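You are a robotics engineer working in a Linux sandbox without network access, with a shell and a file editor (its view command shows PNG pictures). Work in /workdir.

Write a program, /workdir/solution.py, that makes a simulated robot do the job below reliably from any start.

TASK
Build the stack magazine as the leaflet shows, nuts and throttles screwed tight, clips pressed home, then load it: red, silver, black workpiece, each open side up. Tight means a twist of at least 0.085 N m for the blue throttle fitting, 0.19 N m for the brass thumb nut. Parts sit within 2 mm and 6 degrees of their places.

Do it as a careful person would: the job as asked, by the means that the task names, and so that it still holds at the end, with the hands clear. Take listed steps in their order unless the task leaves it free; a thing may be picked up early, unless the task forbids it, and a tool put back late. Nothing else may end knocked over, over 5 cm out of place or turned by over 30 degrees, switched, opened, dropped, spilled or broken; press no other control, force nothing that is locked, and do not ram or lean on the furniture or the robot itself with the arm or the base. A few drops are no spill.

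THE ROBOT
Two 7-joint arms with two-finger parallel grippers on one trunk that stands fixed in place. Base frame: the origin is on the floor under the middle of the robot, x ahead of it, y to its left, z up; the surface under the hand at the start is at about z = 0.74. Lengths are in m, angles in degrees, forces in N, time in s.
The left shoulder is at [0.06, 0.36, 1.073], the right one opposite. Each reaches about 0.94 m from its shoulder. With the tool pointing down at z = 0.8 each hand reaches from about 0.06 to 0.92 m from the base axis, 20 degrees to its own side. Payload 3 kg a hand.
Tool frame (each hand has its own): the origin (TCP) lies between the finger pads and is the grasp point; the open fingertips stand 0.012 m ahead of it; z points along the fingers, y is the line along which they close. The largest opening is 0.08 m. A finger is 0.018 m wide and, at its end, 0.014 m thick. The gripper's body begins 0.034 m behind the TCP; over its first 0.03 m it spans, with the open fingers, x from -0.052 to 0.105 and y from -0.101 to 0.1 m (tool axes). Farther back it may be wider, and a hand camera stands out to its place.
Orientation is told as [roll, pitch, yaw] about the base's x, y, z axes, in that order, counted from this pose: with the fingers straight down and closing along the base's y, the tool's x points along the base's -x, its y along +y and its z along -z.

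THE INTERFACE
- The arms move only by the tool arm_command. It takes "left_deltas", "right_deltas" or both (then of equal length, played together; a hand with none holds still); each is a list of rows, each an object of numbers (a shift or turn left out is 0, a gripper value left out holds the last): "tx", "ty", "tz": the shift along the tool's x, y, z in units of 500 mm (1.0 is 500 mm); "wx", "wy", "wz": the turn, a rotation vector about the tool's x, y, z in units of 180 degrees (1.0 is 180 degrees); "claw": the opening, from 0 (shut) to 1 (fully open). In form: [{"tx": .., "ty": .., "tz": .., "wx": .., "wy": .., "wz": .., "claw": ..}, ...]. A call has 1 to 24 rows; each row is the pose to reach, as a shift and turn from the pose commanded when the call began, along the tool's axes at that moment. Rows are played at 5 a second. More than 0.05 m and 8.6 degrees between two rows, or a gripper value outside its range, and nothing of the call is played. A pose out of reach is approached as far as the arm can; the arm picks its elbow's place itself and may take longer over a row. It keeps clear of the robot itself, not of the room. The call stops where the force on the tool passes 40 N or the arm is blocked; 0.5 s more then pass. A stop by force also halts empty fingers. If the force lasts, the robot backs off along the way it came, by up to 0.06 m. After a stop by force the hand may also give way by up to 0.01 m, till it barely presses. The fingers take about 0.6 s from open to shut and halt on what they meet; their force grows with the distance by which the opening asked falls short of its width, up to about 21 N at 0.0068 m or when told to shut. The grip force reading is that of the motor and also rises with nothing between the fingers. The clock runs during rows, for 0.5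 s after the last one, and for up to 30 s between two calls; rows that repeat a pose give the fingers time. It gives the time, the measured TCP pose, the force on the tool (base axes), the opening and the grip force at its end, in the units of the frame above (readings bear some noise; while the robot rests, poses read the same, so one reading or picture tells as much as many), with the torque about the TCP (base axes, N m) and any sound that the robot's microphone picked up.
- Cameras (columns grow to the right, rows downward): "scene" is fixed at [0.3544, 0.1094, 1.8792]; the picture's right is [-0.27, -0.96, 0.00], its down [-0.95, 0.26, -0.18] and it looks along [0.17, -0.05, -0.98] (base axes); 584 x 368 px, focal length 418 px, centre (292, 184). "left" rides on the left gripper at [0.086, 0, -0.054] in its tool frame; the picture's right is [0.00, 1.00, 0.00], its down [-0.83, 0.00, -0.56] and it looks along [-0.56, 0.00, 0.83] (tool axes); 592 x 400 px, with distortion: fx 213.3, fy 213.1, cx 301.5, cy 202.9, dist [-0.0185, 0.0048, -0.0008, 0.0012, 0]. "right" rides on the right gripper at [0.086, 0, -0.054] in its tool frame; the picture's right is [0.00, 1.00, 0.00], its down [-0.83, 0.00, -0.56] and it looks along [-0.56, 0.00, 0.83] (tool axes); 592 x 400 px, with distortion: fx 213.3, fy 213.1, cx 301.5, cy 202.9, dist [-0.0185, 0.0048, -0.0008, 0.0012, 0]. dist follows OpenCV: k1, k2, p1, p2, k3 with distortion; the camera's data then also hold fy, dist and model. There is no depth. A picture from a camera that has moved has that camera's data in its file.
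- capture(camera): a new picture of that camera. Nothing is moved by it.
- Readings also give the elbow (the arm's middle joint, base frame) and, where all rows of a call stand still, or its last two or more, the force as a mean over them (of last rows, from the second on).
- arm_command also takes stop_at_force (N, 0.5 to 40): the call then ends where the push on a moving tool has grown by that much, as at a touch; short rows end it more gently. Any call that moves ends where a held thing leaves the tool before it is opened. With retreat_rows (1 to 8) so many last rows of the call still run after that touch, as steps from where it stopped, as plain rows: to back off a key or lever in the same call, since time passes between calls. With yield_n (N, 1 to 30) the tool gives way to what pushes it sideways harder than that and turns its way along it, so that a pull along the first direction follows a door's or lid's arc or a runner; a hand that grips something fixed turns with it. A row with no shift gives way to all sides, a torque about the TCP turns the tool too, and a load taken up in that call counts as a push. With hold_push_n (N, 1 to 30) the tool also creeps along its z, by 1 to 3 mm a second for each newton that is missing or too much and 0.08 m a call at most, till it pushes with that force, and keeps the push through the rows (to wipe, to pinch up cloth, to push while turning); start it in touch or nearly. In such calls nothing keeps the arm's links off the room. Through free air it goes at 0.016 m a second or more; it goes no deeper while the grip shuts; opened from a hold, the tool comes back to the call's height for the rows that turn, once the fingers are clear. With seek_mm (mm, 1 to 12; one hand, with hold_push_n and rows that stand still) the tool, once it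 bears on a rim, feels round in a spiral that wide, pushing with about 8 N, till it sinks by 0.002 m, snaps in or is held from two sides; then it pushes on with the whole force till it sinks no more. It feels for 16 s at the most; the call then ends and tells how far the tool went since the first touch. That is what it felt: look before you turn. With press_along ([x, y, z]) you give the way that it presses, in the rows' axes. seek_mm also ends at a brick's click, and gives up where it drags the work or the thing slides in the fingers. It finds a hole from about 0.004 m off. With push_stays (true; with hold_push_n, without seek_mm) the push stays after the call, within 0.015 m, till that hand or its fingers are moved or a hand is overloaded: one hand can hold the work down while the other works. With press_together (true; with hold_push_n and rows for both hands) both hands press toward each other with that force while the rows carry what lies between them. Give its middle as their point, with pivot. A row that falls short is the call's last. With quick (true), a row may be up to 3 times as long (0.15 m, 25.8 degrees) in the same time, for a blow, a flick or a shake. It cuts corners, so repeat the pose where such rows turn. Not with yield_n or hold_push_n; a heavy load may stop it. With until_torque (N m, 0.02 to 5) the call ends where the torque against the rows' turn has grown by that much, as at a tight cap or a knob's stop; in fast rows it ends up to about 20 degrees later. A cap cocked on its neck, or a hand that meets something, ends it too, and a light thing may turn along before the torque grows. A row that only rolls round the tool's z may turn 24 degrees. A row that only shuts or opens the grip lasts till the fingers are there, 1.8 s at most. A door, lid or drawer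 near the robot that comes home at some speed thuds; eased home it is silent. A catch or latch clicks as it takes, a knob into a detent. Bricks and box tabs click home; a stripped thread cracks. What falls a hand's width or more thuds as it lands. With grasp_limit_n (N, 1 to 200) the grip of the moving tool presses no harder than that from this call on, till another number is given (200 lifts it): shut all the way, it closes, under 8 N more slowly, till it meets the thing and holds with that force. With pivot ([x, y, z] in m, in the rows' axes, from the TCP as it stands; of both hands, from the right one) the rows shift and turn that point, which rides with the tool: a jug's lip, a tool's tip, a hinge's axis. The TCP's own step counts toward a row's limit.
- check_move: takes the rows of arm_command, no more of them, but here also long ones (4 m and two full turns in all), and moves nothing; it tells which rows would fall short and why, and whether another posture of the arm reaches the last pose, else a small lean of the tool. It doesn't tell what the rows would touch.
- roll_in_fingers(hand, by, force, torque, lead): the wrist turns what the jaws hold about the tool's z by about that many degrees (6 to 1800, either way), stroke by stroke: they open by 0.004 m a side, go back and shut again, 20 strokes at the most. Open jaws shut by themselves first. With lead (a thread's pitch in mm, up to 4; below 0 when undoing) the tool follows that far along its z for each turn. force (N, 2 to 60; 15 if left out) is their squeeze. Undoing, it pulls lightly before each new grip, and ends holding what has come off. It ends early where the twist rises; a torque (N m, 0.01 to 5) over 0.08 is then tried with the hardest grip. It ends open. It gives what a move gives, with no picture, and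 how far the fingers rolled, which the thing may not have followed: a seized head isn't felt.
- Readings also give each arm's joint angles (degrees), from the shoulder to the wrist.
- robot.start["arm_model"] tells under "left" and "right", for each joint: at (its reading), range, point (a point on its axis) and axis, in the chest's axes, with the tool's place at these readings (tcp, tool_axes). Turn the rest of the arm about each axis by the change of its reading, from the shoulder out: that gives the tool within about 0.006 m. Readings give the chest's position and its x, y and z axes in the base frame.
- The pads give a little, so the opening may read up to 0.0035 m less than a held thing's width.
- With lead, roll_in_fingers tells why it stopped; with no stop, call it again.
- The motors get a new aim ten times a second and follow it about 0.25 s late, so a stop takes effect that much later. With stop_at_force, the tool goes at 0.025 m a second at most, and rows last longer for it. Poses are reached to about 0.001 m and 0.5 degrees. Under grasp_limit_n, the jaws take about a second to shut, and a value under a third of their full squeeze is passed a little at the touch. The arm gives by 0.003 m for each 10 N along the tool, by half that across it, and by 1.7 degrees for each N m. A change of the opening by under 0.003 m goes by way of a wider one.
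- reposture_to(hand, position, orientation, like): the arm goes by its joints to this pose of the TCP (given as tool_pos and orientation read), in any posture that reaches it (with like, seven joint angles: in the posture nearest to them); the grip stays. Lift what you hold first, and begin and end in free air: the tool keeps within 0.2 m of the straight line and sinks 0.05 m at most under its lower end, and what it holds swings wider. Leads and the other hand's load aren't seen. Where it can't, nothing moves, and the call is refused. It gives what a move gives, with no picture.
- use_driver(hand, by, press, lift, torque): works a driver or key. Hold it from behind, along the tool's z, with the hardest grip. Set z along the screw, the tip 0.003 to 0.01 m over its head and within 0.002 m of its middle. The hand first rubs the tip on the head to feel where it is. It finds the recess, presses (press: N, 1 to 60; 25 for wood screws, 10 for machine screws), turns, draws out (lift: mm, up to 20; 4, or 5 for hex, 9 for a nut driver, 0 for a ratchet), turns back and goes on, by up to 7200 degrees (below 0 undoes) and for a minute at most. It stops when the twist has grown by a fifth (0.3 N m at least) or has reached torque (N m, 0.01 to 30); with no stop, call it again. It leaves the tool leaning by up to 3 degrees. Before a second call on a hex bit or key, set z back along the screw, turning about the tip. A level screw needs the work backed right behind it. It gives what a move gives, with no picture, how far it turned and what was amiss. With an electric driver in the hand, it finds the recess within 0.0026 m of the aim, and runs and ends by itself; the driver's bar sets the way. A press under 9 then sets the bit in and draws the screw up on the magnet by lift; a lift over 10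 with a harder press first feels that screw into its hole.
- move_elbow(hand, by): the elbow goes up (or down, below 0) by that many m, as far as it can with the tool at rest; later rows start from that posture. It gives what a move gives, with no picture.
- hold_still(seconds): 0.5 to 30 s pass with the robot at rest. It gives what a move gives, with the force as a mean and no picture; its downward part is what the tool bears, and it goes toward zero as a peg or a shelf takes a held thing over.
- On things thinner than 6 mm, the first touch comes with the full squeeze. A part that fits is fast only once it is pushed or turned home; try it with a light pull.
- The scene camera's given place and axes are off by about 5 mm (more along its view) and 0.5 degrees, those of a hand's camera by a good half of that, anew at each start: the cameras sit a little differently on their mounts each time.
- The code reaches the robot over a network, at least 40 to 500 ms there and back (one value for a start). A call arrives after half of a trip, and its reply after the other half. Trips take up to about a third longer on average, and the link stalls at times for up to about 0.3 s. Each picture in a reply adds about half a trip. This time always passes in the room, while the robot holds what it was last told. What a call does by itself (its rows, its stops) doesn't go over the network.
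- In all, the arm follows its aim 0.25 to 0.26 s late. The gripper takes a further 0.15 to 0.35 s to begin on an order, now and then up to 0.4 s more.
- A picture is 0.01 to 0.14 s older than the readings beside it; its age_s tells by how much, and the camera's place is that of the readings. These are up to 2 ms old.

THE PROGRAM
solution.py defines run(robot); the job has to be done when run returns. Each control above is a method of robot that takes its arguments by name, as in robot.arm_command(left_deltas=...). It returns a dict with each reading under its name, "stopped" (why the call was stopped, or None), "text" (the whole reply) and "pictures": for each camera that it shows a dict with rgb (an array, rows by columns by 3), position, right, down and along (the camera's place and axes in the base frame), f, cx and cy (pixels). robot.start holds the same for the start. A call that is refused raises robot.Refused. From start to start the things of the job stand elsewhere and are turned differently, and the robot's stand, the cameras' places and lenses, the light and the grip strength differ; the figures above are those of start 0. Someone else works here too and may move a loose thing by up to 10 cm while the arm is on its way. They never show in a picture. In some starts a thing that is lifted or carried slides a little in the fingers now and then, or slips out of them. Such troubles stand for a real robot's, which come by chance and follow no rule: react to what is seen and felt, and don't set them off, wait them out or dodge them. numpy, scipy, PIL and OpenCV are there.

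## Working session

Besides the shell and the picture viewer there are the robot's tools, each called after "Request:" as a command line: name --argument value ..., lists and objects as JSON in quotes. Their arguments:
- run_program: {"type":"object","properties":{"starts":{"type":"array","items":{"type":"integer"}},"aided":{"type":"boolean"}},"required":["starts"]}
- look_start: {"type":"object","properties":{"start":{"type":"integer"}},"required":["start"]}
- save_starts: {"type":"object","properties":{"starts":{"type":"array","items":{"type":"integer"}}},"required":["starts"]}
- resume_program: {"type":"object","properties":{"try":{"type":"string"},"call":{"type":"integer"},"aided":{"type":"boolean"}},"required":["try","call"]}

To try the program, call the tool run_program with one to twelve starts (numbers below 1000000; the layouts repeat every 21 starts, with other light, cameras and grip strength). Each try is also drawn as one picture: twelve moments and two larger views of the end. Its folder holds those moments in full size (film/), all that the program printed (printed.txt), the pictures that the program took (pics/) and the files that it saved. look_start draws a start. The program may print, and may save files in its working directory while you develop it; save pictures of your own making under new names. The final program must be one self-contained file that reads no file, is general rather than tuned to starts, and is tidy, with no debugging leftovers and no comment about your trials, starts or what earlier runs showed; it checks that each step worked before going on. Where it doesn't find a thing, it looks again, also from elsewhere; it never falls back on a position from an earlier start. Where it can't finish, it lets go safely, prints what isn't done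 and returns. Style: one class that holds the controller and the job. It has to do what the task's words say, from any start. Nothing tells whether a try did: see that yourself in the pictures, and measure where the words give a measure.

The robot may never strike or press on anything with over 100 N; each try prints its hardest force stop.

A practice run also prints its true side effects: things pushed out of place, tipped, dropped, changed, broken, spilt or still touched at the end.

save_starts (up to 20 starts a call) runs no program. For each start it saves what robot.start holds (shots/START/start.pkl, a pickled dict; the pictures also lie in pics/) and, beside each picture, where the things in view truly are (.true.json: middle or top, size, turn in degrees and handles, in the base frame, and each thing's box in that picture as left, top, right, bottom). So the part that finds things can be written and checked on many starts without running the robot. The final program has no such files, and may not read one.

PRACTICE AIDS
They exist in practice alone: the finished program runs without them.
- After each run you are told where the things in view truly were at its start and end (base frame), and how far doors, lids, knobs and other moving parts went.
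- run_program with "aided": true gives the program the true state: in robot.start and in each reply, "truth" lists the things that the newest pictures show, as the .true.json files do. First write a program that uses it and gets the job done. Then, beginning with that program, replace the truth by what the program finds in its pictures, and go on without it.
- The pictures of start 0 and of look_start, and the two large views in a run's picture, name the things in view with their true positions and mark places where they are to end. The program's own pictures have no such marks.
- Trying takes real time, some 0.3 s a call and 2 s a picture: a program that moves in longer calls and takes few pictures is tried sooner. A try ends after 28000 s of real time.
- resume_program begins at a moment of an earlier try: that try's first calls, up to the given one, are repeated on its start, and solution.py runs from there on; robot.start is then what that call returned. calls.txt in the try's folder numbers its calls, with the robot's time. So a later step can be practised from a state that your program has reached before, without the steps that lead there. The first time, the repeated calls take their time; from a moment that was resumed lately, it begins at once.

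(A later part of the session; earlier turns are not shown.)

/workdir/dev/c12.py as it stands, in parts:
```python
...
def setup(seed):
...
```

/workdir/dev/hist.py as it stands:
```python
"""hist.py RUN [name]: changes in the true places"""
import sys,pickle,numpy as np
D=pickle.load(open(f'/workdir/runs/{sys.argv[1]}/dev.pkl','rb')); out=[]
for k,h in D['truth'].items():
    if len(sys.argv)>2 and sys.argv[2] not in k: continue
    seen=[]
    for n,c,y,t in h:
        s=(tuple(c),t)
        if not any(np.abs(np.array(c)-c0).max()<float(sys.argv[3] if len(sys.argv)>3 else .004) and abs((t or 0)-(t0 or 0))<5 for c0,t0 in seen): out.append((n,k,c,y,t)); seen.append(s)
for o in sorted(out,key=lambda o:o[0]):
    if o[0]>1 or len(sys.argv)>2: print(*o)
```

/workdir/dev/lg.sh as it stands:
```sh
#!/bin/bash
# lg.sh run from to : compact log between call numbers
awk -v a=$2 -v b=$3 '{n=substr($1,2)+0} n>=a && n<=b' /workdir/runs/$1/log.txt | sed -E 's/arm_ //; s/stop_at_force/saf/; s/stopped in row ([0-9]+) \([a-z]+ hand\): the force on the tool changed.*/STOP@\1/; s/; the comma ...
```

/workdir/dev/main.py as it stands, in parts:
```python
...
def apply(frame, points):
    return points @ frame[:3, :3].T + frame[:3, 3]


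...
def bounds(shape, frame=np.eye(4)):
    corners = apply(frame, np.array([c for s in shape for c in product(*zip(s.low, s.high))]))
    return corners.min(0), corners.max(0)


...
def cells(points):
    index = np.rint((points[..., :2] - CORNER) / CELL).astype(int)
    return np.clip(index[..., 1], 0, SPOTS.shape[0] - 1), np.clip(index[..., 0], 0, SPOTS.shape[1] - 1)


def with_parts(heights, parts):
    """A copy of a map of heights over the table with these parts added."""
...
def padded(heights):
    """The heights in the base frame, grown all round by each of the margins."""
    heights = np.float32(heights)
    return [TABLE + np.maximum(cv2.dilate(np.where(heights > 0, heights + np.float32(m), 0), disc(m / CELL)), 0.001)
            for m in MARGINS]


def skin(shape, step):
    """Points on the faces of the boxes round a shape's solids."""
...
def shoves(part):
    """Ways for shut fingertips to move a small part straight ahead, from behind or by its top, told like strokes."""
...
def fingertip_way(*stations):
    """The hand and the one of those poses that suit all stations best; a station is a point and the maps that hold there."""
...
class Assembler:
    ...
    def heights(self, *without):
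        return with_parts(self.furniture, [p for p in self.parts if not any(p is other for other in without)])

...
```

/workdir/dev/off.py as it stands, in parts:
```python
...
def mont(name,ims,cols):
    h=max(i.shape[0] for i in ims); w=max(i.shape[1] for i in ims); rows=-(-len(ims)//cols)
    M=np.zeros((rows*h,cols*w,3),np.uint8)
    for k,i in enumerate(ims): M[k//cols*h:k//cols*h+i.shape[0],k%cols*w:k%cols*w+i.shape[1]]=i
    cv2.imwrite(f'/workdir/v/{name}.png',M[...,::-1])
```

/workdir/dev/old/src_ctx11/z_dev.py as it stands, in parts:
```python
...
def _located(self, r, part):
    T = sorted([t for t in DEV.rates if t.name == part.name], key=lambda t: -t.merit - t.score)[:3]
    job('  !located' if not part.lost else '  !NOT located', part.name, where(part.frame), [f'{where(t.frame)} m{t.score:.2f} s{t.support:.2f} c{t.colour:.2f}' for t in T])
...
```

Request:
run_program --starts '[147,149,150,152,153,155,156,158,160,162,164,166]' --aided true

```text
start 147: the program ran to its end; ended at 122 s after 49 calls; force stops 0; side effects: none; picture: runs/041_start147/film.png
truly, at the start (base frame, m): feeder base plate middle [0.7, 0.075, 0.771], turned -90.0 degrees; gold guide rail middle [0.74, 0.362, 0.753], turned -90.0 degrees; gold guide rail middle [0.886, 0.417, 0.753], turned 89.0 degrees; white pusher middle [0.678, 0.366, 0.751], turned -77.0 degrees; orange link pin middle [0.505, 0.301, 0.756], turned -92.0 degrees; red end stop middle [0.839, 0.37, 0.756], turned -179.0 degrees; blue tube bridge middle [0.843, -0.229, 0.75], turned 39.0 degrees; clear magazine tube middle [0.595, -0.113, 0.775], turned 138.0 degrees; red workpiece middle [0.526, -0.235, 0.752], turned 150.0 degrees; silver workpiece middle [0.713,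 -0.173, 0.752], turned 11.0 degrees; black workpiece middle [0.603, -0.253, 0.752], turned -51.0 degrees; push cylinder middle [0.555, 0.32, 0.751], turned -97.0 degrees; blue throttle fitting middle [0.789, -0.08, 0.757], turned 171.0 degrees; blue throttle fitting middle [0.623, 0.08, 0.757], turned 8.0 degrees; black reed switch middle [0.543, 0.022, 0.772], turned -91.0 degrees; black reed switch middle [0.542, -0.024, 0.772], turned -91.0 degrees
truly, at the end (base frame, m): feeder base plate middle [0.7, 0.075, 0.771], turned -90.0 degrees; gold guide rail middle [0.74, 0.362, 0.753], turned -90.0 degrees; gold guide rail middle [0.886, 0.417, 0.753], turned 89.0 degrees; white pusher middle [0.678, 0.366, 0.751], turned -77.0 degrees; orange link pin middle [0.458, 0.335, 0.747], turned -177.0 degrees; red end stop middle [0.839, 0.37, 0.756], turned -179.0 degrees; blue tube bridge middle [0.843, -0.229, 0.75], turned 39.0 degrees; clear magazine tube middle [0.595, -0.113, 0.775], turned 138.0 degrees; red workpiece middle [0.526, -0.235, 0.752], turned 150.0 degrees; silver workpiece middle [0.713, -0.173, 0.752], turned 11.0 degrees; black workpiece middle [0.603, -0.253, 0.752], turned -51.0 degrees; push cylinder middle [0.555, 0.32, 0.751], turned -97.0 degrees; blue throttle fitting middle [0.789, -0.08, 0.757], turned 171.0 degrees; blue throttle fitting middle [0.623, 0.08, 0.757], turned 8.0 degrees; black reed switch middle [0.543, 0.022, 0.772], turned -91.0 degrees; black reed switch middle [0.542, -0.024, 0.772], turned -91.0 degrees
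                                        ^^^^^^^
AttributeError: 'types.SimpleNamespace' object has no attribute 'score'

start 149: the program ran to its end; ended at 304 s after 138 calls; force stops 0; side effects: none; picture: runs/041_start149/film.png
truly, at the start (base frame, m): feeder base plate middle [0.7, -0.075, 0.771], turned -90.0 degrees; gold guide rail middle [0.695, 0.293, 0.753], turned 2.0 degrees; gold guide rail middle [0.931, 0.198, 0.753], turned 21.0 degrees; white pusher middle [0.619, 0.184, 0.751], turned -138.0 degrees; orange link pin middle [0.617, -0.072, 0.756], turned 56.0 degrees; red end stop middle [0.553, 0.086, 0.756], turned -97.0 degrees; blue tube bridge middle [0.851, -0.394, 0.75], turned -39.0 degrees; clear magazine tube middle [0.619, -0.422, 0.775], turned 51.0 degrees; red workpiece middle [0.483, -0.111, 0.752], turned -115.0 degrees; silver workpiece middle [0.652, -0.315, 0.752], turned 46.0 degrees; black workpiece middle [0.746, -0.346, 0.752], turned -105.0 degrees; push cylinder middle [0.536, 0.221, 0.751], turned -87.0 degrees; blue throttle fitting middle [0.462, 0.209, 0.757], turned 95.0 degrees; blue throttle fitting middle [0.618, -0.027, 0.757], turned -111.0 degrees; black reed switch middle [0.559, -0.123, 0.772], turned -90.0 degrees; black reed switch middle [0.559, -0.169, 0.772], turned -90.0 degrees
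truly, at the end (base frame, m): feeder base plate middle [0.7, -0.075, 0.771], turned -90.0 degrees; gold guide rail middle [0.695, 0.293, 0.753], turned 2.0 degrees; gold guide rail middle [0.931, 0.198, 0.753], turned 21.0 degrees; white pusher middle [0.619, 0.184, 0.751], turned -138.0 degrees; orange link pin middle [0.555, -0.282, 0.747], turned 120.0 degrees; red end stop middle [0.553, 0.086, 0.756], turned -97.0 degrees; blue tube bridge middle [0.851, -0.394, 0.75], turned -39.0 degrees; clear magazine tube middle [0.619, -0.422, 0.775], turned 51.0 degrees; red workpiece middle [0.478, 0.123, 0.76], turned -149.0 degrees; silver workpiece middle [0.652, -0.315, 0.752], turned 46.0 degrees; black workpiece middle [0.746, -0.346, 0.752], turned -105.0 degrees; push cylinder middle [0.536, 0.221, 0.751], turned -87.0 degrees; blue throttle fitting middle [0.462, 0.209, 0.757], turned 95.0 degrees; blue throttle fitting middle [0.76, 0.2, 0.757], turned -156.0 degrees; black reed switch middle [0.559, -0.123, 0.772], turned -90.0 degrees; black reed switch middle [0.559, -0.169, 0.772], turned -90.0 degrees
                                        ^^^^^^^
AttributeError: 'types.SimpleNamespace' object has no attribute 'score'

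start 150: the program ran to its end; ended at 127 s after 49 calls; force stops 0; side effects: none; picture: runs/041_start150/film.png
truly, at the start (base frame, m): feeder base plate middle [0.788, -0.019, 0.771], turned -83.0 degrees; gold guide rail middle [0.671, 0.371, 0.753], turned -2.0 degrees; gold guide rail middle [0.89, 0.321, 0.753], turned -2.0 degrees; white pusher middle [0.631, 0.245, 0.751], turned -72.0 degrees; orange link pin middle [0.681, -0.019, 0.756], turned 48.0 degrees; red end stop middle [0.669, 0.137, 0.756], turned -139.0 degrees; blue tube bridge middle [0.778, -0.316, 0.75], turned 11.0 degrees; clear magazine tube middle [0.657, -0.243, 0.775], turned -51.0 degrees; red workpiece middle [0.933, -0.393, 0.752], turned 115.0 degrees; silver workpiece middle [0.655, -0.359, 0.752], turned 72.0 degrees; black workpiece middle [0.573, -0.299, 0.752], turned -56.0 degrees; push cylinder middle [0.526, 0.094, 0.751], turned -83.0 degrees; blue throttle fitting middle [0.682, 0.041, 0.757], turned 132.0 degrees; blue throttle fitting middle [0.688, 0.08, 0.757], turned -83.0 degrees; black reed switch middle [0.595, -0.067, 0.772], turned -90.0 degrees; black reed switch middle [0.595, -0.113, 0.772], turned -90.0 degrees
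truly, at the end (base frame, m): feeder base plate middle [0.788, -0.019, 0.771], turned -83.0 degrees; gold guide rail middle [0.671, 0.371, 0.753], turned -2.0 degrees; gold guide rail middle [0.89, 0.321, 0.753], turned -2.0 degrees; white pusher middle [0.631, 0.245, 0.751], turned -72.0 degrees; orange link pin middle [0.711, 0.017, 0.747], turned -27.0 degrees; red end stop middle [0.669, 0.137, 0.756], turned -139.0 degrees; blue tube bridge middle [0.778, -0.316, 0.75], turned 11.0 degrees; clear magazine tube middle [0.657, -0.243, 0.775], turned -51.0 degrees; red workpiece middle [0.933, -0.393, 0.752], turned 115.0 degrees; silver workpiece middle [0.655, -0.359, 0.752], turned 72.0 degrees; black workpiece middle [0.573, -0.299, 0.752], turned -56.0 degrees; push cylinder middle [0.526, 0.094, 0.751], turned -83.0 degrees; blue throttle fitting middle [0.682, 0.041, 0.757], turned 132.0 degrees; blue throttle fitting middle [0.688, 0.08, 0.757], turned -83.0 degrees; black reed switch middle [0.595, -0.067, 0.772], turned -90.0 degrees; black reed switch middle [0.595, -0.113, 0.772], turned -90.0 degrees
                                        ^^^^^^^
AttributeError: 'types.SimpleNamespace' object has no attribute 'score'

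start 152: the program ran to its end; ended at 123 s after 49 calls; force stops 0; side effects: none; picture: runs/041_start152/film.png
truly, at the start (base frame, m): feeder base plate middle [0.707, 0.033, 0.771], turned -89.0 degrees; gold guide rail middle [0.693, 0.405, 0.753], turned 2.0 degrees; gold guide rail middle [0.923, 0.315, 0.753], turned 163.0 degrees; white pusher middle [0.55, 0.335, 0.751], turned 106.0 degrees; orange link pin middle [0.591, 0.153, 0.756], turned 127.0 degrees; red end stop middle [0.703, 0.314, 0.756], turned -3.0 degrees; blue tube bridge middle [0.762, -0.216, 0.75], turned -92.0 degrees; clear magazine tube middle [0.698, -0.317, 0.775], turned -78.0 degrees; red workpiece middle [0.585, -0.154, 0.752], turned -158.0 degrees; silver workpiece middle [0.799, -0.324, 0.752], turned 81.0 degrees; black workpiece middle [0.546, -0.224, 0.752], turned 81.0 degrees; push cylinder middle [0.618, 0.276, 0.751], turned -97.0 degrees; blue throttle fitting middle [0.58, 0.047, 0.757], turned 111.0 degrees; blue throttle fitting middle [0.802, 0.311, 0.757], turned 72.0 degrees; black reed switch middle [0.527, 0.005, 0.772], turned -90.0 degrees; black reed switch middle [0.527, -0.041, 0.772], turned -90.0 degrees
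truly, at the end (base frame, m): feeder base plate middle [0.707, 0.033, 0.771], turned -89.0 degrees; gold guide rail middle [0.693, 0.405, 0.753], turned 2.0 degrees; gold guide rail middle [0.923, 0.315, 0.753], turned 163.0 degrees; white pusher middle [0.55, 0.335, 0.751], turned 106.0 degrees; orange link pin middle [0.589, 0.087, 0.756], turned -51.0 degrees; red end stop middle [0.703, 0.314, 0.756], turned -3.0 degrees; blue tube bridge middle [0.762, -0.216, 0.75], turned -92.0 degrees; clear magazine tube middle [0.698, -0.317, 0.775], turned -78.0 degrees; red workpiece middle [0.585, -0.154, 0.752], turned -158.0 degrees; silver workpiece middle [0.799, -0.324, 0.752], turned 81.0 degrees; black workpiece middle [0.546, -0.224, 0.752], turned 81.0 degrees; push cylinder middle [0.618, 0.276, 0.751], turned -97.0 degrees; blue throttle fitting middle [0.58, 0.047, 0.757], turned 111.0 degrees; blue throttle fitting middle [0.802, 0.311, 0.757], turned 72.0 degrees; black reed switch middle [0.527, 0.005, 0.772], turned -90.0 degrees; black reed switch middle [0.527, -0.041, 0.772], turned -90.0 degrees
                                        ^^^^^^^
AttributeError: 'types.SimpleNamespace' object has no attribute 'score'

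start 153: the program ran to its end; ended at 139 s after 51 calls; force stops 0; side effects: none; picture: runs/041_start153/film.png
truly, at the start (base frame, m): feeder base plate middle [0.742, -0.023, 0.771], turned -83.0 degrees; gold guide rail middle [0.656, 0.233, 0.753], turned -157.0 degrees; gold guide rail middle [0.812, 0.31, 0.753], turned 95.0 degrees; white pusher middle [0.913, 0.308, 0.751], turned -115.0 degrees; orange link pin middle [0.474, -0.024, 0.756], turned 156.0 degrees; red end stop middle [0.593, 0.145, 0.756], turned 75.0 degrees; blue tube bridge middle [0.829, -0.306, 0.75], turned -49.0 degrees; clear magazine tube middle [0.489, -0.2, 0.775], turned -144.0 degrees; red workpiece middle [0.564, -0.192, 0.752], turned 108.0 degrees; silver workpiece middle [0.697, -0.268, 0.752], turned -35.0 degrees; black workpiece middle [0.644, -0.34, 0.752], turned 169.0 degrees; push cylinder middle [0.61, 0.336, 0.751], turned 177.0 degrees; blue throttle fitting middle [0.627, -0.065, 0.757], turned -64.0 degrees; blue throttle fitting middle [0.623, -0.219, 0.757], turned 107.0 degrees; black reed switch middle [0.533, -0.062, 0.772], turned -88.0 degrees; black reed switch middle [0.535, -0.108, 0.772], turned -88.0 degrees
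truly, at the end (base frame, m): feeder base plate middle [0.742, -0.023, 0.771], turned -83.0 degrees; gold guide rail middle [0.656, 0.233, 0.753], turned -157.0 degrees; gold guide rail middle [0.812, 0.31, 0.753], turned 95.0 degrees; white pusher middle [0.913, 0.308, 0.751], turned -115.0 degrees; orange link pin middle [0.444, -0.071, 0.747], turned -39.0 degrees; red end stop middle [0.593, 0.145, 0.756], turned 75.0 degrees; blue tube bridge middle [0.829, -0.306, 0.75], turned -49.0 degrees; clear magazine tube middle [0.489, -0.2, 0.775], turned -144.0 degrees; red workpiece middle [0.564, -0.192, 0.752], turned 108.0 degrees; silver workpiece middle [0.697, -0.268, 0.752], turned -35.0 degrees; black workpiece middle [0.644, -0.34, 0.752], turned 169.0 degrees; push cylinder middle [0.61, 0.336, 0.751], turned 177.0 degrees; blue throttle fitting middle [0.627, -0.065, 0.757], turned -64.0 degrees; blue throttle fitting middle [0.623, -0.219, 0.757], turned 107.0 degrees; black reed switch middle [0.533, -0.062, 0.772], turned -88.0 degrees; black reed switch middle [0.535, -0.108, 0.772], turned -88.0 degrees
                                        ^^^^^^^
AttributeError: 'types.SimpleNamespace' object has no attribute 'score'

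start 155: the program ran to its end; ended at 127 s after 52 calls; force stops 0; side effects: none; picture: runs/041_start155/film.png
truly, at the start (base frame, m): feeder base plate middle [0.73, 0.0, 0.771], turned -89.0 degrees; gold guide rail middle [0.619, 0.207, 0.753], turned -81.0 degrees; gold guide rail middle [0.811, 0.297, 0.753], turned -84.0 degrees; white pusher middle [0.905, 0.311, 0.751], turned -108.0 degrees; orange link pin middle [0.526, -0.082, 0.756], turned -129.0 degrees; red end stop middle [0.558, 0.348, 0.756], turned -25.0 degrees; blue tube bridge middle [0.941, -0.295, 0.75], turned -104.0 degrees; clear magazine tube middle [0.838, -0.333, 0.775], turned 145.0 degrees; red workpiece middle [0.654, -0.3, 0.752], turned 88.0 degrees; silver workpiece middle [0.556, -0.261, 0.752], turned -92.0 degrees; black workpiece middle [0.728, -0.278, 0.752], turned 112.0 degrees; push cylinder middle [0.682, 0.4, 0.751], turned 6.0 degrees; blue throttle fitting middle [0.498, 0.094, 0.757], turned 75.0 degrees; blue throttle fitting middle [0.834, 0.04, 0.757], turned -38.0 degrees; black reed switch middle [0.603, -0.079, 0.772], turned -88.0 degrees; black reed switch middle [0.605, -0.125, 0.772], turned -88.0 degrees
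truly, at the end (base frame, m): feeder base plate middle [0.73, 0.0, 0.771], turned -89.0 degrees; gold guide rail middle [0.619, 0.207, 0.753], turned -81.0 degrees; gold guide rail middle [0.811, 0.297, 0.753], turned -84.0 degrees; white pusher middle [0.905, 0.311, 0.751], turned -108.0 degrees; orange link pin middle [0.57, -0.15, 0.747], turned -151.0 degrees; red end stop middle [0.558, 0.348, 0.756], turned -25.0 degrees; blue tube bridge middle [0.941, -0.295, 0.75], turned -104.0 degrees; clear magazine tube middle [0.838, -0.333, 0.775], turned 145.0 degrees; red workpiece middle [0.654, -0.3, 0.752], turned 88.0 degrees; silver workpiece middle [0.556, -0.261, 0.752], turned -92.0 degrees; black workpiece middle [0.728, -0.278, 0.752], turned 112.0 degrees; push cylinder middle [0.682, 0.4, 0.751], turned 6.0 degrees; blue throttle fitting middle [0.498, 0.094, 0.757], turned 75.0 degrees; blue throttle fitting middle [0.834, 0.04, 0.757], turned -38.0 degrees; black reed switch middle [0.603, -0.079, 0.772], turned -88.0 degrees; black reed switch middle [0.605, -0.125, 0.772], turned -88.0 degrees
                                        ^^^^^^^
AttributeError: 'types.SimpleNamespace' object has no attribute 'score'

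start 156: the program ran to its end; ended at 644 s after 301 calls; force stops 0; side effects: sf pin on the floor; picture: runs/041_start156/film.png
truly, at the start (base frame, m): feeder base plate middle [0.7, -0.025, 0.771], turned -90.0 degrees; gold guide rail middle [0.732, 0.306, 0.753], turned -89.0 degrees; gold guide rail middle [0.856, 0.306, 0.753], turned -26.0 degrees; white pusher middle [0.584, 0.213, 0.751], turned 168.0 degrees; orange link pin middle [0.512, -0.028, 0.756], turned -61.0 degrees; red end stop middle [0.486, 0.222, 0.756], turned 80.0 degrees; blue tube bridge middle [0.777, -0.282, 0.75], turned -97.0 degrees; clear magazine tube middle [0.662, -0.274, 0.775], turned -88.0 degrees; red workpiece middle [0.902, -0.402, 0.752], turned -25.0 degrees; silver workpiece middle [0.57, -0.242, 0.752], turned 145.0 degrees; black workpiece middle [0.497, -0.227, 0.752], turned 125.0 degrees; push cylinder middle [0.518, 0.327, 0.751], turned -47.0 degrees; blue throttle fitting middle [0.487, 0.1, 0.757], turned 36.0 degrees; blue throttle fitting middle [0.528, -0.158, 0.757], turned -97.0 degrees; black reed switch middle [0.578, -0.036, 0.772], turned -100.0 degrees; black reed switch middle [0.57, -0.081, 0.772], turned -100.0 degrees
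truly, at the end (base frame, m): feeder base plate middle [0.7, -0.025, 0.771], turned -90.0 degrees; gold guide rail middle [0.732, 0.306, 0.753], turned -89.0 degrees; gold guide rail middle [0.856, 0.306, 0.753], turned -26.0 degrees; white pusher middle [0.584, 0.213, 0.751], turned 168.0 degrees; orange link pin middle [0.207, -0.139, 0.016], turned 0.0 degrees; red end stop middle [0.486, 0.222, 0.756], turned 80.0 degrees; blue tube bridge middle [0.777, -0.282, 0.75], turned -97.0 degrees; clear magazine tube middle [0.662, -0.274, 0.775], turned -88.0 degrees; red workpiece middle [0.902, -0.402, 0.752], turned -25.0 degrees; silver workpiece middle [0.57, -0.242, 0.752], turned 145.0 degrees; black workpiece middle [0.497, -0.227, 0.752], turned 125.0 degrees; push cylinder middle [0.518, 0.327, 0.751], turned -47.0 degrees; blue throttle fitting middle [0.487, 0.1, 0.757], turned 36.0 degrees; blue throttle fitting middle [0.528, -0.158, 0.757], turned -97.0 degrees; black reed switch middle [0.578, -0.036, 0.772], turned -100.0 degrees; black reed switch middle [0.57, -0.081, 0.772], turned -100.0 degrees
                                        ^^^^^^^
AttributeError: 'types.SimpleNamespace' object has no attribute 'score'

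start 158: the program ran to its end; ended at 115 s after 49 calls; force stops 0; side effects: none; picture: runs/041_start158/film.png
truly, at the start (base frame, m): feeder base plate middle [0.541, 0.146, 0.771], turned -93.0 degrees; gold guide rail middle [0.582, 0.496, 0.753], turned -97.0 degrees; gold guide rail middle [0.724, 0.51, 0.753], turned 58.0 degrees; white pusher middle [0.496, 0.548, 0.751], turned -4.0 degrees; orange link pin middle [0.394, -0.184, 0.756], turned -34.0 degrees; red end stop middle [0.469, 0.399, 0.756], turned -165.0 degrees; blue tube bridge middle [0.569, -0.128, 0.75], turned -178.0 degrees; clear magazine tube middle [0.45, -0.099, 0.775], turned 171.0 degrees; red workpiece middle [0.626, -0.222, 0.752], turned -89.0 degrees; silver workpiece middle [0.359, -0.077, 0.752], turned -34.0 degrees; black workpiece middle [0.407, 0.006, 0.752], turned 96.0 degrees; push cylinder middle [0.359, 0.423, 0.751], turned 151.0 degrees; blue throttle fitting middle [0.301, -0.016, 0.757], turned -65.0 degrees; blue throttle fitting middle [0.295, 0.324, 0.757], turned -130.0 degrees; black reed switch middle [0.342, 0.112, 0.772], turned -89.0 degrees; black reed switch middle [0.343, 0.066, 0.772], turned -89.0 degrees
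truly, at the end (base frame, m): feeder base plate middle [0.541, 0.146, 0.771], turned -93.0 degrees; gold guide rail middle [0.582, 0.496, 0.753], turned -97.0 degrees; gold guide rail middle [0.724, 0.51, 0.753], turned 58.0 degrees; white pusher middle [0.496, 0.548, 0.751], turned -4.0 degrees; orange link pin middle [0.326, -0.118, 0.747], turned 116.0 degrees; red end stop middle [0.469, 0.399, 0.756], turned -165.0 degrees; blue tube bridge middle [0.569, -0.128, 0.75], turned -178.0 degrees; clear magazine tube middle [0.45, -0.099, 0.775], turned 171.0 degrees; red workpiece middle [0.626, -0.222, 0.752], turned -89.0 degrees; silver workpiece middle [0.36, -0.076, 0.752], turned -34.0 degrees; black workpiece middle [0.407, 0.006, 0.752], turned 96.0 degrees; push cylinder middle [0.359, 0.423, 0.751], turned 151.0 degrees; blue throttle fitting middle [0.301, -0.016, 0.757], turned -65.0 degrees; blue throttle fitting middle [0.295, 0.324, 0.757], turned -130.0 degrees; black reed switch middle [0.342, 0.112, 0.772], turned -89.0 degrees; black reed switch middle [0.343, 0.066, 0.772], turned -89.0 degrees
                                        ^^^^^^^
AttributeError: 'types.SimpleNamespace' object has no attribute 'score'

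start 160: the program ran to its end; ended at 128 s after 49 calls; force stops 0; side effects: none; picture: runs/041_start160/film.png
truly, at the start (base frame, m): feeder base plate middle [0.723, 0.045, 0.771], turned -85.0 degrees; gold guide rail middle [0.687, 0.362, 0.753], turned 178.0 degrees; gold guide rail middle [0.885, 0.379, 0.753], turned 16.0 degrees; white pusher middle [0.49, 0.383, 0.751], turned 50.0 degrees; orange link pin middle [0.479, 0.206, 0.756], turned 74.0 degrees; red end stop middle [0.524, 0.276, 0.756], turned 38.0 degrees; blue tube bridge middle [0.76, -0.243, 0.75], turned 41.0 degrees; clear magazine tube middle [0.464, -0.302, 0.775], turned 81.0 degrees; red workpiece middle [0.575, -0.172, 0.752], turned 1.0 degrees; silver workpiece middle [0.534, -0.301, 0.752], turned 9.0 degrees; black workpiece middle [0.478, -0.051, 0.752], turned 55.0 degrees; push cylinder middle [0.716, 0.314, 0.751], turned 174.0 degrees; blue throttle fitting middle [0.604, 0.163, 0.757], turned 134.0 degrees; blue throttle fitting middle [0.468, 0.083, 0.757], turned -156.0 degrees; black reed switch middle [0.545, -0.017, 0.772], turned -90.0 degrees; black reed switch middle [0.545, -0.063, 0.772], turned -90.0 degrees
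truly, at the end (base frame, m): feeder base plate middle [0.723, 0.045, 0.771], turned -85.0 degrees; gold guide rail middle [0.687, 0.362, 0.753], turned 178.0 degrees; gold guide rail middle [0.885, 0.379, 0.753], turned 16.0 degrees; white pusher middle [0.49, 0.383, 0.751], turned 50.0 degrees; orange link pin middle [0.47, 0.098, 0.747], turned -104.0 degrees; red end stop middle [0.525, 0.276, 0.756], turned 37.0 degrees; blue tube bridge middle [0.76, -0.243, 0.75], turned 41.0 degrees; clear magazine tube middle [0.464, -0.302, 0.775], turned 81.0 degrees; red workpiece middle [0.575, -0.172, 0.752], turned 1.0 degrees; silver workpiece middle [0.534, -0.301, 0.752], turned 9.0 degrees; black workpiece middle [0.478, -0.051, 0.752], turned 55.0 degrees; push cylinder middle [0.716, 0.314, 0.751], turned 174.0 degrees; blue throttle fitting middle [0.604, 0.163, 0.757], turned 134.0 degrees; blue throttle fitting middle [0.468, 0.083, 0.757], turned -156.0 degrees; black reed switch middle [0.545, -0.017, 0.772], turned -90.0 degrees; black reed switch middle [0.545, -0.063, 0.772], turned -90.0 degrees
                                        ^^^^^^^
AttributeError: 'types.SimpleNamespace' object has no attribute 'score'

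start 162: the program ran to its end; ended at 135 s after 52 calls; force stops 0; side effects: none; picture: runs/041_start162/film.png
truly, at the start (base frame, m): feeder base plate middle [0.746, -0.021, 0.771], turned -91.0 degrees; gold guide rail middle [0.718, 0.275, 0.753], turned -102.0 degrees; gold guide rail middle [0.856, 0.313, 0.753], turned 92.0 degrees; white pusher middle [0.501, 0.231, 0.751], turned 125.0 degrees; orange link pin middle [0.626, -0.155, 0.756], turned -123.0 degrees; red end stop middle [0.792, 0.278, 0.756], turned 84.0 degrees; blue tube bridge middle [0.856, -0.306, 0.75], turned -9.0 degrees; clear magazine tube middle [0.554, -0.267, 0.775], turned 18.0 degrees; red workpiece middle [0.471, -0.123, 0.752], turned 45.0 degrees; silver workpiece middle [0.635, 0.05, 0.752], turned -98.0 degrees; black workpiece middle [0.519, -0.395, 0.752], turned 84.0 degrees; push cylinder middle [0.606, 0.257, 0.751], turned 110.0 degrees; blue throttle fitting middle [0.471, 0.051, 0.757], turned 170.0 degrees; blue throttle fitting middle [0.634, -0.008, 0.757], turned -108.0 degrees; black reed switch middle [0.545, -0.067, 0.772], turned -90.0 degrees; black reed switch middle [0.545, -0.113, 0.772], turned -90.0 degrees
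truly, at the end (base frame, m): feeder base plate middle [0.746, -0.021, 0.771], turned -91.0 degrees; gold guide rail middle [0.718, 0.275, 0.753], turned -102.0 degrees; gold guide rail middle [0.856, 0.313, 0.753], turned 92.0 degrees; white pusher middle [0.501, 0.231, 0.751], turned 125.0 degrees; orange link pin middle [0.585, -0.115, 0.756], turned 52.0 degrees; red end stop middle [0.792, 0.278, 0.756], turned 84.0 degrees; blue tube bridge middle [0.856, -0.306, 0.75], turned -9.0 degrees; clear magazine tube middle [0.554, -0.267, 0.775], turned 18.0 degrees; red workpiece middle [0.471, -0.123, 0.752], turned 45.0 degrees; silver workpiece middle [0.635, 0.05, 0.752], turned -98.0 degrees; black workpiece middle [0.519, -0.395, 0.752], turned 84.0 degrees; push cylinder middle [0.606, 0.257, 0.751], turned 110.0 degrees; blue throttle fitting middle [0.471, 0.051, 0.757], turned 170.0 degrees; blue throttle fitting middle [0.634, -0.008, 0.757], turned -108.0 degrees; black reed switch middle [0.545, -0.067, 0.772], turned -90.0 degrees; black reed switch middle [0.545, -0.113, 0.772], turned -90.0 degrees
                                        ^^^^^^^
AttributeError: 'types.SimpleNamespace' object has no attribute 'score'

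start 164: the program ran to its end; ended at 540 s after 259 calls; force stops 0; side effects: sf pin on the floor; picture: runs/041_start164/film.png
truly, at the start (base frame, m): feeder base plate middle [0.75, -0.025, 0.771], turned -90.0 degrees; gold guide rail middle [0.696, 0.352, 0.753], turned 9.0 degrees; gold guide rail middle [0.855, 0.278, 0.753], turned -88.0 degrees; white pusher middle [0.762, 0.245, 0.751], turned -66.0 degrees; orange link pin middle [0.527, -0.143, 0.756], turned 144.0 degrees; red end stop middle [0.531, -0.022, 0.756], turned -35.0 degrees; blue tube bridge middle [0.848, -0.382, 0.75], turned 22.0 degrees; clear magazine tube middle [0.729, -0.289, 0.775], turned 168.0 degrees; red workpiece middle [0.56, -0.362, 0.752], turned -129.0 degrees; silver workpiece middle [0.557, -0.207, 0.752], turned -1.0 degrees; black workpiece middle [0.634, -0.365, 0.752], turned -129.0 degrees; push cylinder middle [0.663, 0.178, 0.751], turned -90.0 degrees; blue throttle fitting middle [0.867, 0.149, 0.757], turned 175.0 degrees; blue throttle fitting middle [0.65, -0.085, 0.757], turned -106.0 degrees; black reed switch middle [0.595, -0.067, 0.772], turned -90.0 degrees; black reed switch middle [0.595, -0.113, 0.772], turned -90.0 degrees
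truly, at the end (base frame, m): feeder base plate middle [0.75, -0.025, 0.771], turned -90.0 degrees; gold guide rail middle [0.696, 0.352, 0.753], turned 9.0 degrees; gold guide rail middle [0.855, 0.278, 0.753], turned -88.0 degrees; white pusher middle [0.762, 0.245, 0.751], turned -66.0 degrees; red end stop middle [0.531, -0.022, 0.756], turned -35.0 degrees; blue tube bridge middle [0.848, -0.382, 0.75], turned 22.0 degrees; clear magazine tube middle [0.729, -0.289, 0.775], turned 168.0 degrees; red workpiece middle [0.56, -0.362, 0.752], turned -129.0 degrees; silver workpiece middle [0.557, -0.207, 0.752], turned -1.0 degrees; black workpiece middle [0.634, -0.365, 0.752], turned -129.0 degrees; push cylinder middle [0.663, 0.178, 0.751], turned -90.0 degrees; blue throttle fitting middle [0.867, 0.149, 0.757], turned 175.0 degrees; blue throttle fitting middle [0.65, -0.085, 0.757], turned -106.0 degrees; black reed switch middle [0.595, -0.067, 0.772], turned -90.0 degrees; black reed switch middle [0.595, -0.113, 0.772], turned -90.0 degrees; green light sensor middle [0.492, 0.176, 0.75], turned 166.0 degrees
                                        ^^^^^^^
AttributeError: 'types.SimpleNamespace' object has no attribute 'score'

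start 166: the program ran to its end; ended at 132 s after 49 calls; force stops 0; side effects: none; picture: runs/041_start166/film.png
truly, at the start (base frame, m): feeder base plate middle [0.756, -0.003, 0.771], turned -91.0 degrees; gold guide rail middle [0.942, 0.332, 0.753], turned 106.0 degrees; gold guide rail middle [0.641, 0.427, 0.753], turned -11.0 degrees; white pusher middle [0.864, 0.303, 0.751], turned -82.0 degrees; orange link pin middle [0.679, 0.111, 0.756], turned -116.0 degrees; red end stop middle [0.524, 0.108, 0.756], turned 102.0 degrees; blue tube bridge middle [0.838, -0.323, 0.75], turned 134.0 degrees; clear magazine tube middle [0.684, -0.261, 0.775], turned 143.0 degrees; red workpiece middle [0.663, -0.185, 0.752], turned -12.0 degrees; silver workpiece middle [0.605, -0.262, 0.752], turned 58.0 degrees; black workpiece middle [0.576, -0.187, 0.752], turned 110.0 degrees; push cylinder middle [0.643, 0.313, 0.751], turned 131.0 degrees; blue throttle fitting middle [0.652, 0.028, 0.757], turned 166.0 degrees; blue throttle fitting middle [0.533, 0.308, 0.757], turned -94.0 degrees; black reed switch middle [0.595, -0.017, 0.772], turned -90.0 degrees; black reed switch middle [0.595, -0.063, 0.772], turned -90.0 degrees
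truly, at the end (base frame, m): feeder base plate middle [0.756, -0.003, 0.771], turned -91.0 degrees; gold guide rail middle [0.942, 0.332, 0.753], turned 106.0 degrees; gold guide rail middle [0.641, 0.427, 0.753], turned -11.0 degrees; white pusher middle [0.864, 0.303, 0.751], turned -82.0 degrees; orange link pin middle [0.643, 0.17, 0.756], turned -65.0 degrees; red end stop middle [0.524, 0.108, 0.756], turned 102.0 degrees; blue tube bridge middle [0.838, -0.323, 0.75], turned 134.0 degrees; clear magazine tube middle [0.684, -0.261, 0.775], turned 143.0 degrees; red workpiece middle [0.663, -0.185, 0.752], turned -12.0 degrees; silver workpiece middle [0.605, -0.262, 0.752], turned 58.0 degrees; black workpiece middle [0.576, -0.187, 0.752], turned 110.0 degrees; push cylinder middle [0.643, 0.313, 0.751], turned 131.0 degrees; blue throttle fitting middle [0.652, 0.028, 0.757], turned 166.0 degrees; blue throttle fitting middle [0.533, 0.308, 0.757], turned -94.0 degrees; black reed switch middle [0.595, -0.017, 0.772], turned -90.0 degrees; black reed switch middle [0.595, -0.063, 0.772], turned -90.0 degrees
                                        ^^^^^^^
AttributeError: 'types.SimpleNamespace' object has no attribute 'score'
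```

```bash
cd /workdir/dev; sed -i "s/T = sorted(\[t for t in DEV.rates if t.name == part.name\]/T = sorted([t for t in DEV.rates if t.name == part.name and hasattr(t, 'score')]/" src/z_dev.py; for r in 156 164 149; do echo == $r; grep -v "see \|plate plate" ../runs/041_start$r/job.txt | cut -c1-170 | head -14; done; python hist.py 041_start156 pin | head; cat c12a.out c12b.out | wc -l;  grep -h "NONE\|LOOP\|Error" c12a.out c12b.out | cut -c1-220; pgrep -f c12.py
```

```text
== 156
[32] survey lost: [] plate [699.9 -24.9 740. ] -90
[32] === TEST pin t=58
[32]   plan pin [511.9 -27.6 740. ] -0 l lean 0 x 0 cost 0 
[41]   picked gap 12.8
[43]   heard thud, thud
[44] === DROPPED (44, [0.207, -0.139, 0.016], 0.0, 180)
[70]   !NOT located pin [449.4  18.6 740. ] 0 ['[ 553.8 -254.9  773.9] 82 tilt 91 m0.13 s0.33 c0.37', '[546.  298.2 758.6] -50 tilt 101 m0.21 s0.32 c0.31', '[ 732.9 -576.
[70] !! next_move no pin is to be seen
[96]   !NOT located pin [449.4  18.6 740. ] 0 ['[545.3 297.9 757.2] -48 tilt 98 m0.21 s0.28 c0.35', '[ 549.8 -247.3  770. ] 54 tilt 89 m0.12 s0.31 c0.40', '[ 731.1 -575.7
[96] !! next_move no pin is to be seen
[99]   !reposture right
[103]   !reposture left
[128]   !NOT located pin [449.4  18.6 740. ] 0 ['[546.  297.8 758.1] -50 tilt 101 m0.22 s0.29 c0.32', '[ 733.4 -588.2  744.9] 24 tilt 93 m0.27 s0.19 c0.31', '[682.1 153.4
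[128] !! next_move no pin is to be seen
== 164
[32] survey lost: [] plate [750.2 -24.5 740. ] -90
[32] === TEST pin t=56
[32]   plan pin [ 526.6 -143.5  740. ] 0 l lean 10 x 0 cost 2 
[41]   picked gap 12.4
[43]   heard thud
[44] === DROPPED (44, [0.179, -0.355, 0.007], -83.0, 90)
[71]   !NOT located pin [ 531.2 -155.   740. ] 0 ['[ 591.4 -120.4  778.7] -55 tilt 116 m0.11 s0.27 c0.41', '[ 591.8 -120.3  778. ] -55 tilt 113 m0.10 s0.27 c0.41', '[750.
[71] !! next_move no pin is to be seen
[97]   !NOT located pin [ 531.2 -155.   740. ] 0 ['[664.1 139.2 760.4] -90 tilt 89 m0.22 s0.29 c0.30', '[750.5 293.4 757.6] -134 tilt 92 m0.13 s0.31 c0.34', '[ 558.2 -186
[97] !! next_move no pin is to be seen
[101]   !reposture right
[126]   !NOT located pin [ 531.2 -155.   740. ] 0 ['[664.  139.6 759.9] -90 tilt 89 m0.21 s0.32 c0.29', '[ 584.7 -120.1  775.2] -35 tilt 106 m0.10 s0.25 c0.40', '[ 537.2 
[126] !! next_move no pin is to be seen
[129]   !reposture left
== 149
[32]   enlist throttle [461.5 209.6 740. ] 0 m0.46 s0.61 c0.34
[32] survey lost: [] plate [700.2 -74.7 740. ] -90
[32] === TEST pin t=55
[32]   plan pin [616.9 -72.2 740. ] 0 r lean 0 x 0 cost 1 
[39]   picked gap 12.9
[42] === DROPPED (42, [0.523, -0.124, 0.752], 35.0, 114)
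[48]   !located pin [ 538.  -123.4  755.7] -180 tilt 106 ['[ 538.  -123.4  755.7] -180 tilt 106 m0.58 s0.60 c0.93', '[ 537.8 -123.8  757.9] 178 tilt 111 m0.22 s0.62 c0.91
[48]   plan pin [ 538.  -123.4  755.7] -180 tilt 106 r lean 7 x -8 cost 84 -> [ 573.6 -272.1  746.9] -150 tilt 90
[54]   !not picked gap 24.8
[54]   plan red workpiece [ 482.8 -111.8  740. ] -0 l lean 0 x 0 cost 251 -> [480. 120. 740.] 0
[63]   picked gap 38.7
[65]   held red workpiece s0.55 c1.00  d [ 0.3  0.3 -0.   0.2 -0.2  0. ]
[70]   TRUE put (67, [0.48, 0.121, 0.753], -144.0, 0) -> (70, [0.48, 0.12, 0.752], -144.0, 0)
[70]   plan throttle [617.9 -26.7 740. ] -0 l lean 0 x 0 cost 339 -> [760. 200. 740.] 0
1 orange link pin [0.512, -0.028, 0.756] -61.0 0
41 orange link pin [0.514, -0.027, 0.781] -61.0 1
42 orange link pin [0.456, 0.022, 0.793] -113.0 38
43 orange link pin [0.273, -0.096, 0.063] 4.0 161
44 orange link pin [0.207, -0.139, 0.016] 0.0 180
140
62 L8 reed rest 1 [654.  14.] by plate: NONE 1s
139 L8 pin rest 1 [628. -39.] by holder: NONE 1s
```

```bash
cd /workdir/dev; export OMP_NUM_THREADS=1 OPENBLAS_NUM_THREADS=1; grep -v "plate plate\|TRUE\|held" ../runs/041_start149/job.txt | cut -c1-150 | sed -n 8,34p; python hist.py 041_start149 pin | tail -n +5 | head; ./lg.sh 041_start149 49 54 150; grep -c "STROKE" c12a.out c12b.out; awk '{print gsub(/>/,">")}' c12a.out c12b.out | sort -n | uniq -c | tr '\n' ' '
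```

```text
[48]   !located pin [ 538.  -123.4  755.7] -180 tilt 106 ['[ 538.  -123.4  755.7] -180 tilt 106 m0.58 s0.60 c0.93', '[ 537.8 -123.8  757.9] 178 tilt 1
[48]   plan pin [ 538.  -123.4  755.7] -180 tilt 106 r lean 7 x -8 cost 84 -> [ 573.6 -272.1  746.9] -150 tilt 90
[50]   see pin s0.76 c0.97 #1 d [ 3.1 -0.  -2.3  0.7  1.7  0. ]
[54]   !not picked gap 24.8
[54]   plan red workpiece [ 482.8 -111.8  740. ] -0 l lean 0 x 0 cost 251 -> [480. 120. 740.] 0
[58]   see red workpiece s0.64 c1.00  d [-0.7  1.   0.   0.   0.   0. ]
[63]   picked gap 38.7
[70]   plan throttle [617.9 -26.7 740. ] -0 l lean 0 x 0 cost 339 -> [760. 200. 740.] 0
[72]   see throttle s0.68 c0.57  d [ 0.1  0.2 -0.  -0.   0.   0. ]
[77]   picked gap 16.6
[84] !! next_move no hand can get at the pin
[91]   !located pin [ 538.  -123.9  756.9] 178 tilt 110 ['[ 538.  -123.9  756.9] 178 tilt 110 m0.60 s0.68 c0.89', '[ 538.1 -123.9  757. ] 178 tilt 110
[91]   plan pin [ 538.  -123.9  756.9] 178 tilt 110 r lean 3 x -9 cost 86 -> [ 553.6 -272.1  746.9] -150 tilt 90
[93]   see pin s0.75 c0.95 #1 d [ 0.5 -0.3 -1.  -0.2  1.7  0. ]
[98]   picked gap 12.6
[105]   plan pin [ 554.  -272.1  746.9] -150 tilt 90 r lean 26 x -9 cost 12 
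[107]   see pin s0.74 c0.96  d [ 3.4 -0.  -2.1  0.3 -3.5 -0. ]
[112]   picked gap 12.7
[112] === OK pin (112, [0.538, -0.281, 0.772], 120.0, 90) 158s
[112] === TEST red workpiece t=259
[120]   plan red workpiece [480.5 119.9 740. ] -75 r lean 0 x 0 cost 0 
[122]   see red workpiece s0.69 c1.00 #1 d [-0.1 -0.2  0.  -0.  -0.   0. ]
[127]   picked gap 39.2
[130] === DROPPED (130, [0.478, 0.123, 0.76], -149.0, 90)
[138] !!!CRASH Traceback (most recent call last):
  File "solution.py", line 2026, in devrun
    try: body(A)
98 orange link pin [0.522, -0.125, 0.777] 35.0 114
99 orange link pin [0.54, -0.28, 0.774] 108.0 92
101 orange link pin [0.538, -0.281, 0.754] 109.0 92
102 orange link pin [0.539, -0.281, 0.748] 108.0 92
113 orange link pin [0.538, -0.281, 0.799] 120.0 90
114 orange link pin [0.557, -0.282, 0.775] 106.0 94
116 orange link pin [0.555, -0.282, 0.754] 107.0 93
117 orange link pin [0.555, -0.282, 0.748] 107.0 93
[49] 123s r 8 gap: 80.0 at [521.4 -124.9 819.5] [3. -6. 3.3] F [0.5,-0.3,0.1] M [0.02,0.01,-0.03] gap 79.9 0.1 | q [9,21,15,137,-17,16,36]
[50] ## see pin s0.76 c0.97 #1 d [3.1 -0. -2.3 0.7 1.7 0. ]
[51] 126s r 3 saf: 10,gap: 25.0 at [523.3 -124. 785.9] [3. -7.5 2.9] F [-0.1,-0.3,0.2] M [0.01,-0.02,0.0] gap 24.8 0.1 | q 
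[52] 127s r 5 saf: 6 at [523.6 -123.9 766.5] [3. -7.6 2.9] F [-0.6,-0.4,1.4] M [0.02,0.01,0.02] gap 24.8 0.1 STOP@5
[53] 128s r 1 gap: 25.0 at [523.6 -124. 766.5] [3. -7.6 2.8] F [-0.8,0.3,-0.6] M [-0.03,-0.02,-0.02] gap 24.8 0.1 | q 
[54] 130s r 5 at [523.3 -124.7 825.3] [3. -7.7 2.9] F [0.5,0.2,0.1] M [-0.01,-0.01,0.02] gap 24.8 0.0 | q 
[54] ## !not picked gap 24.8
[54] ## plan red workpiece [482.8 -111.8 740. ] -0 l lean 0 x 0 cost 251 -> [480. 120. 740.] 0
c12a.out:25
c12b.out:21
     16 0      23 1      62 2      34 3       3 4       1 5       1 7 
```

```bash
cd /workdir/dev; export OMP_NUM_THREADS=1 OPENBLAS_NUM_THREADS=1; cat > c13.py <<'E'
from c12 import *
ims=[]
for seed in map(int,sys.argv[1:]):
    A,st,part,head=setup(seed); H=A.heights(); r,c=cells(part.frame[:3,3]); 
    im=np.uint8(np.clip(A.heights(part)*3000,0,255)); im=np.dstack([im]*3); im[with_parts(np.zeros_like(H),[part])>0]=(255,120,0); im[(A.free==0)&(H==0)]=(0,0,90)
    ims.append(cv2.resize(im[r-60:r+60,c-60:c+60],None,fx=3,fy=3,interpolation=0))
    before,after=padded(A.heights()),padded(A.heights(part)); floor=bounds(part.shape,part.frame)[0][2]; n=[0,0,0,0]
    for s in shoves(part):
        swept=cells(np.concatenate([apply(f,skin(part.shape,.008)) for f in s.frames])); n[0]+=1
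        if after[0][swept].max()>floor+.004 or not A.free[swept].all(): continue
        n[1]+=1; way=fingertip_way((s.trail[0],before),(s.trail[8],after),(s.trail[-1],after)); n[2]+=bool(way)
    print(head,n)
mont('m',ims,3)
E
python c13.py 62 139
```

```text
62 L8 reed rest 1 [654.  14.] by plate: [72, 0, 0, 0]
139 L8 pin rest 1 [628. -39.] by holder: [72, 0, 0, 0]
```

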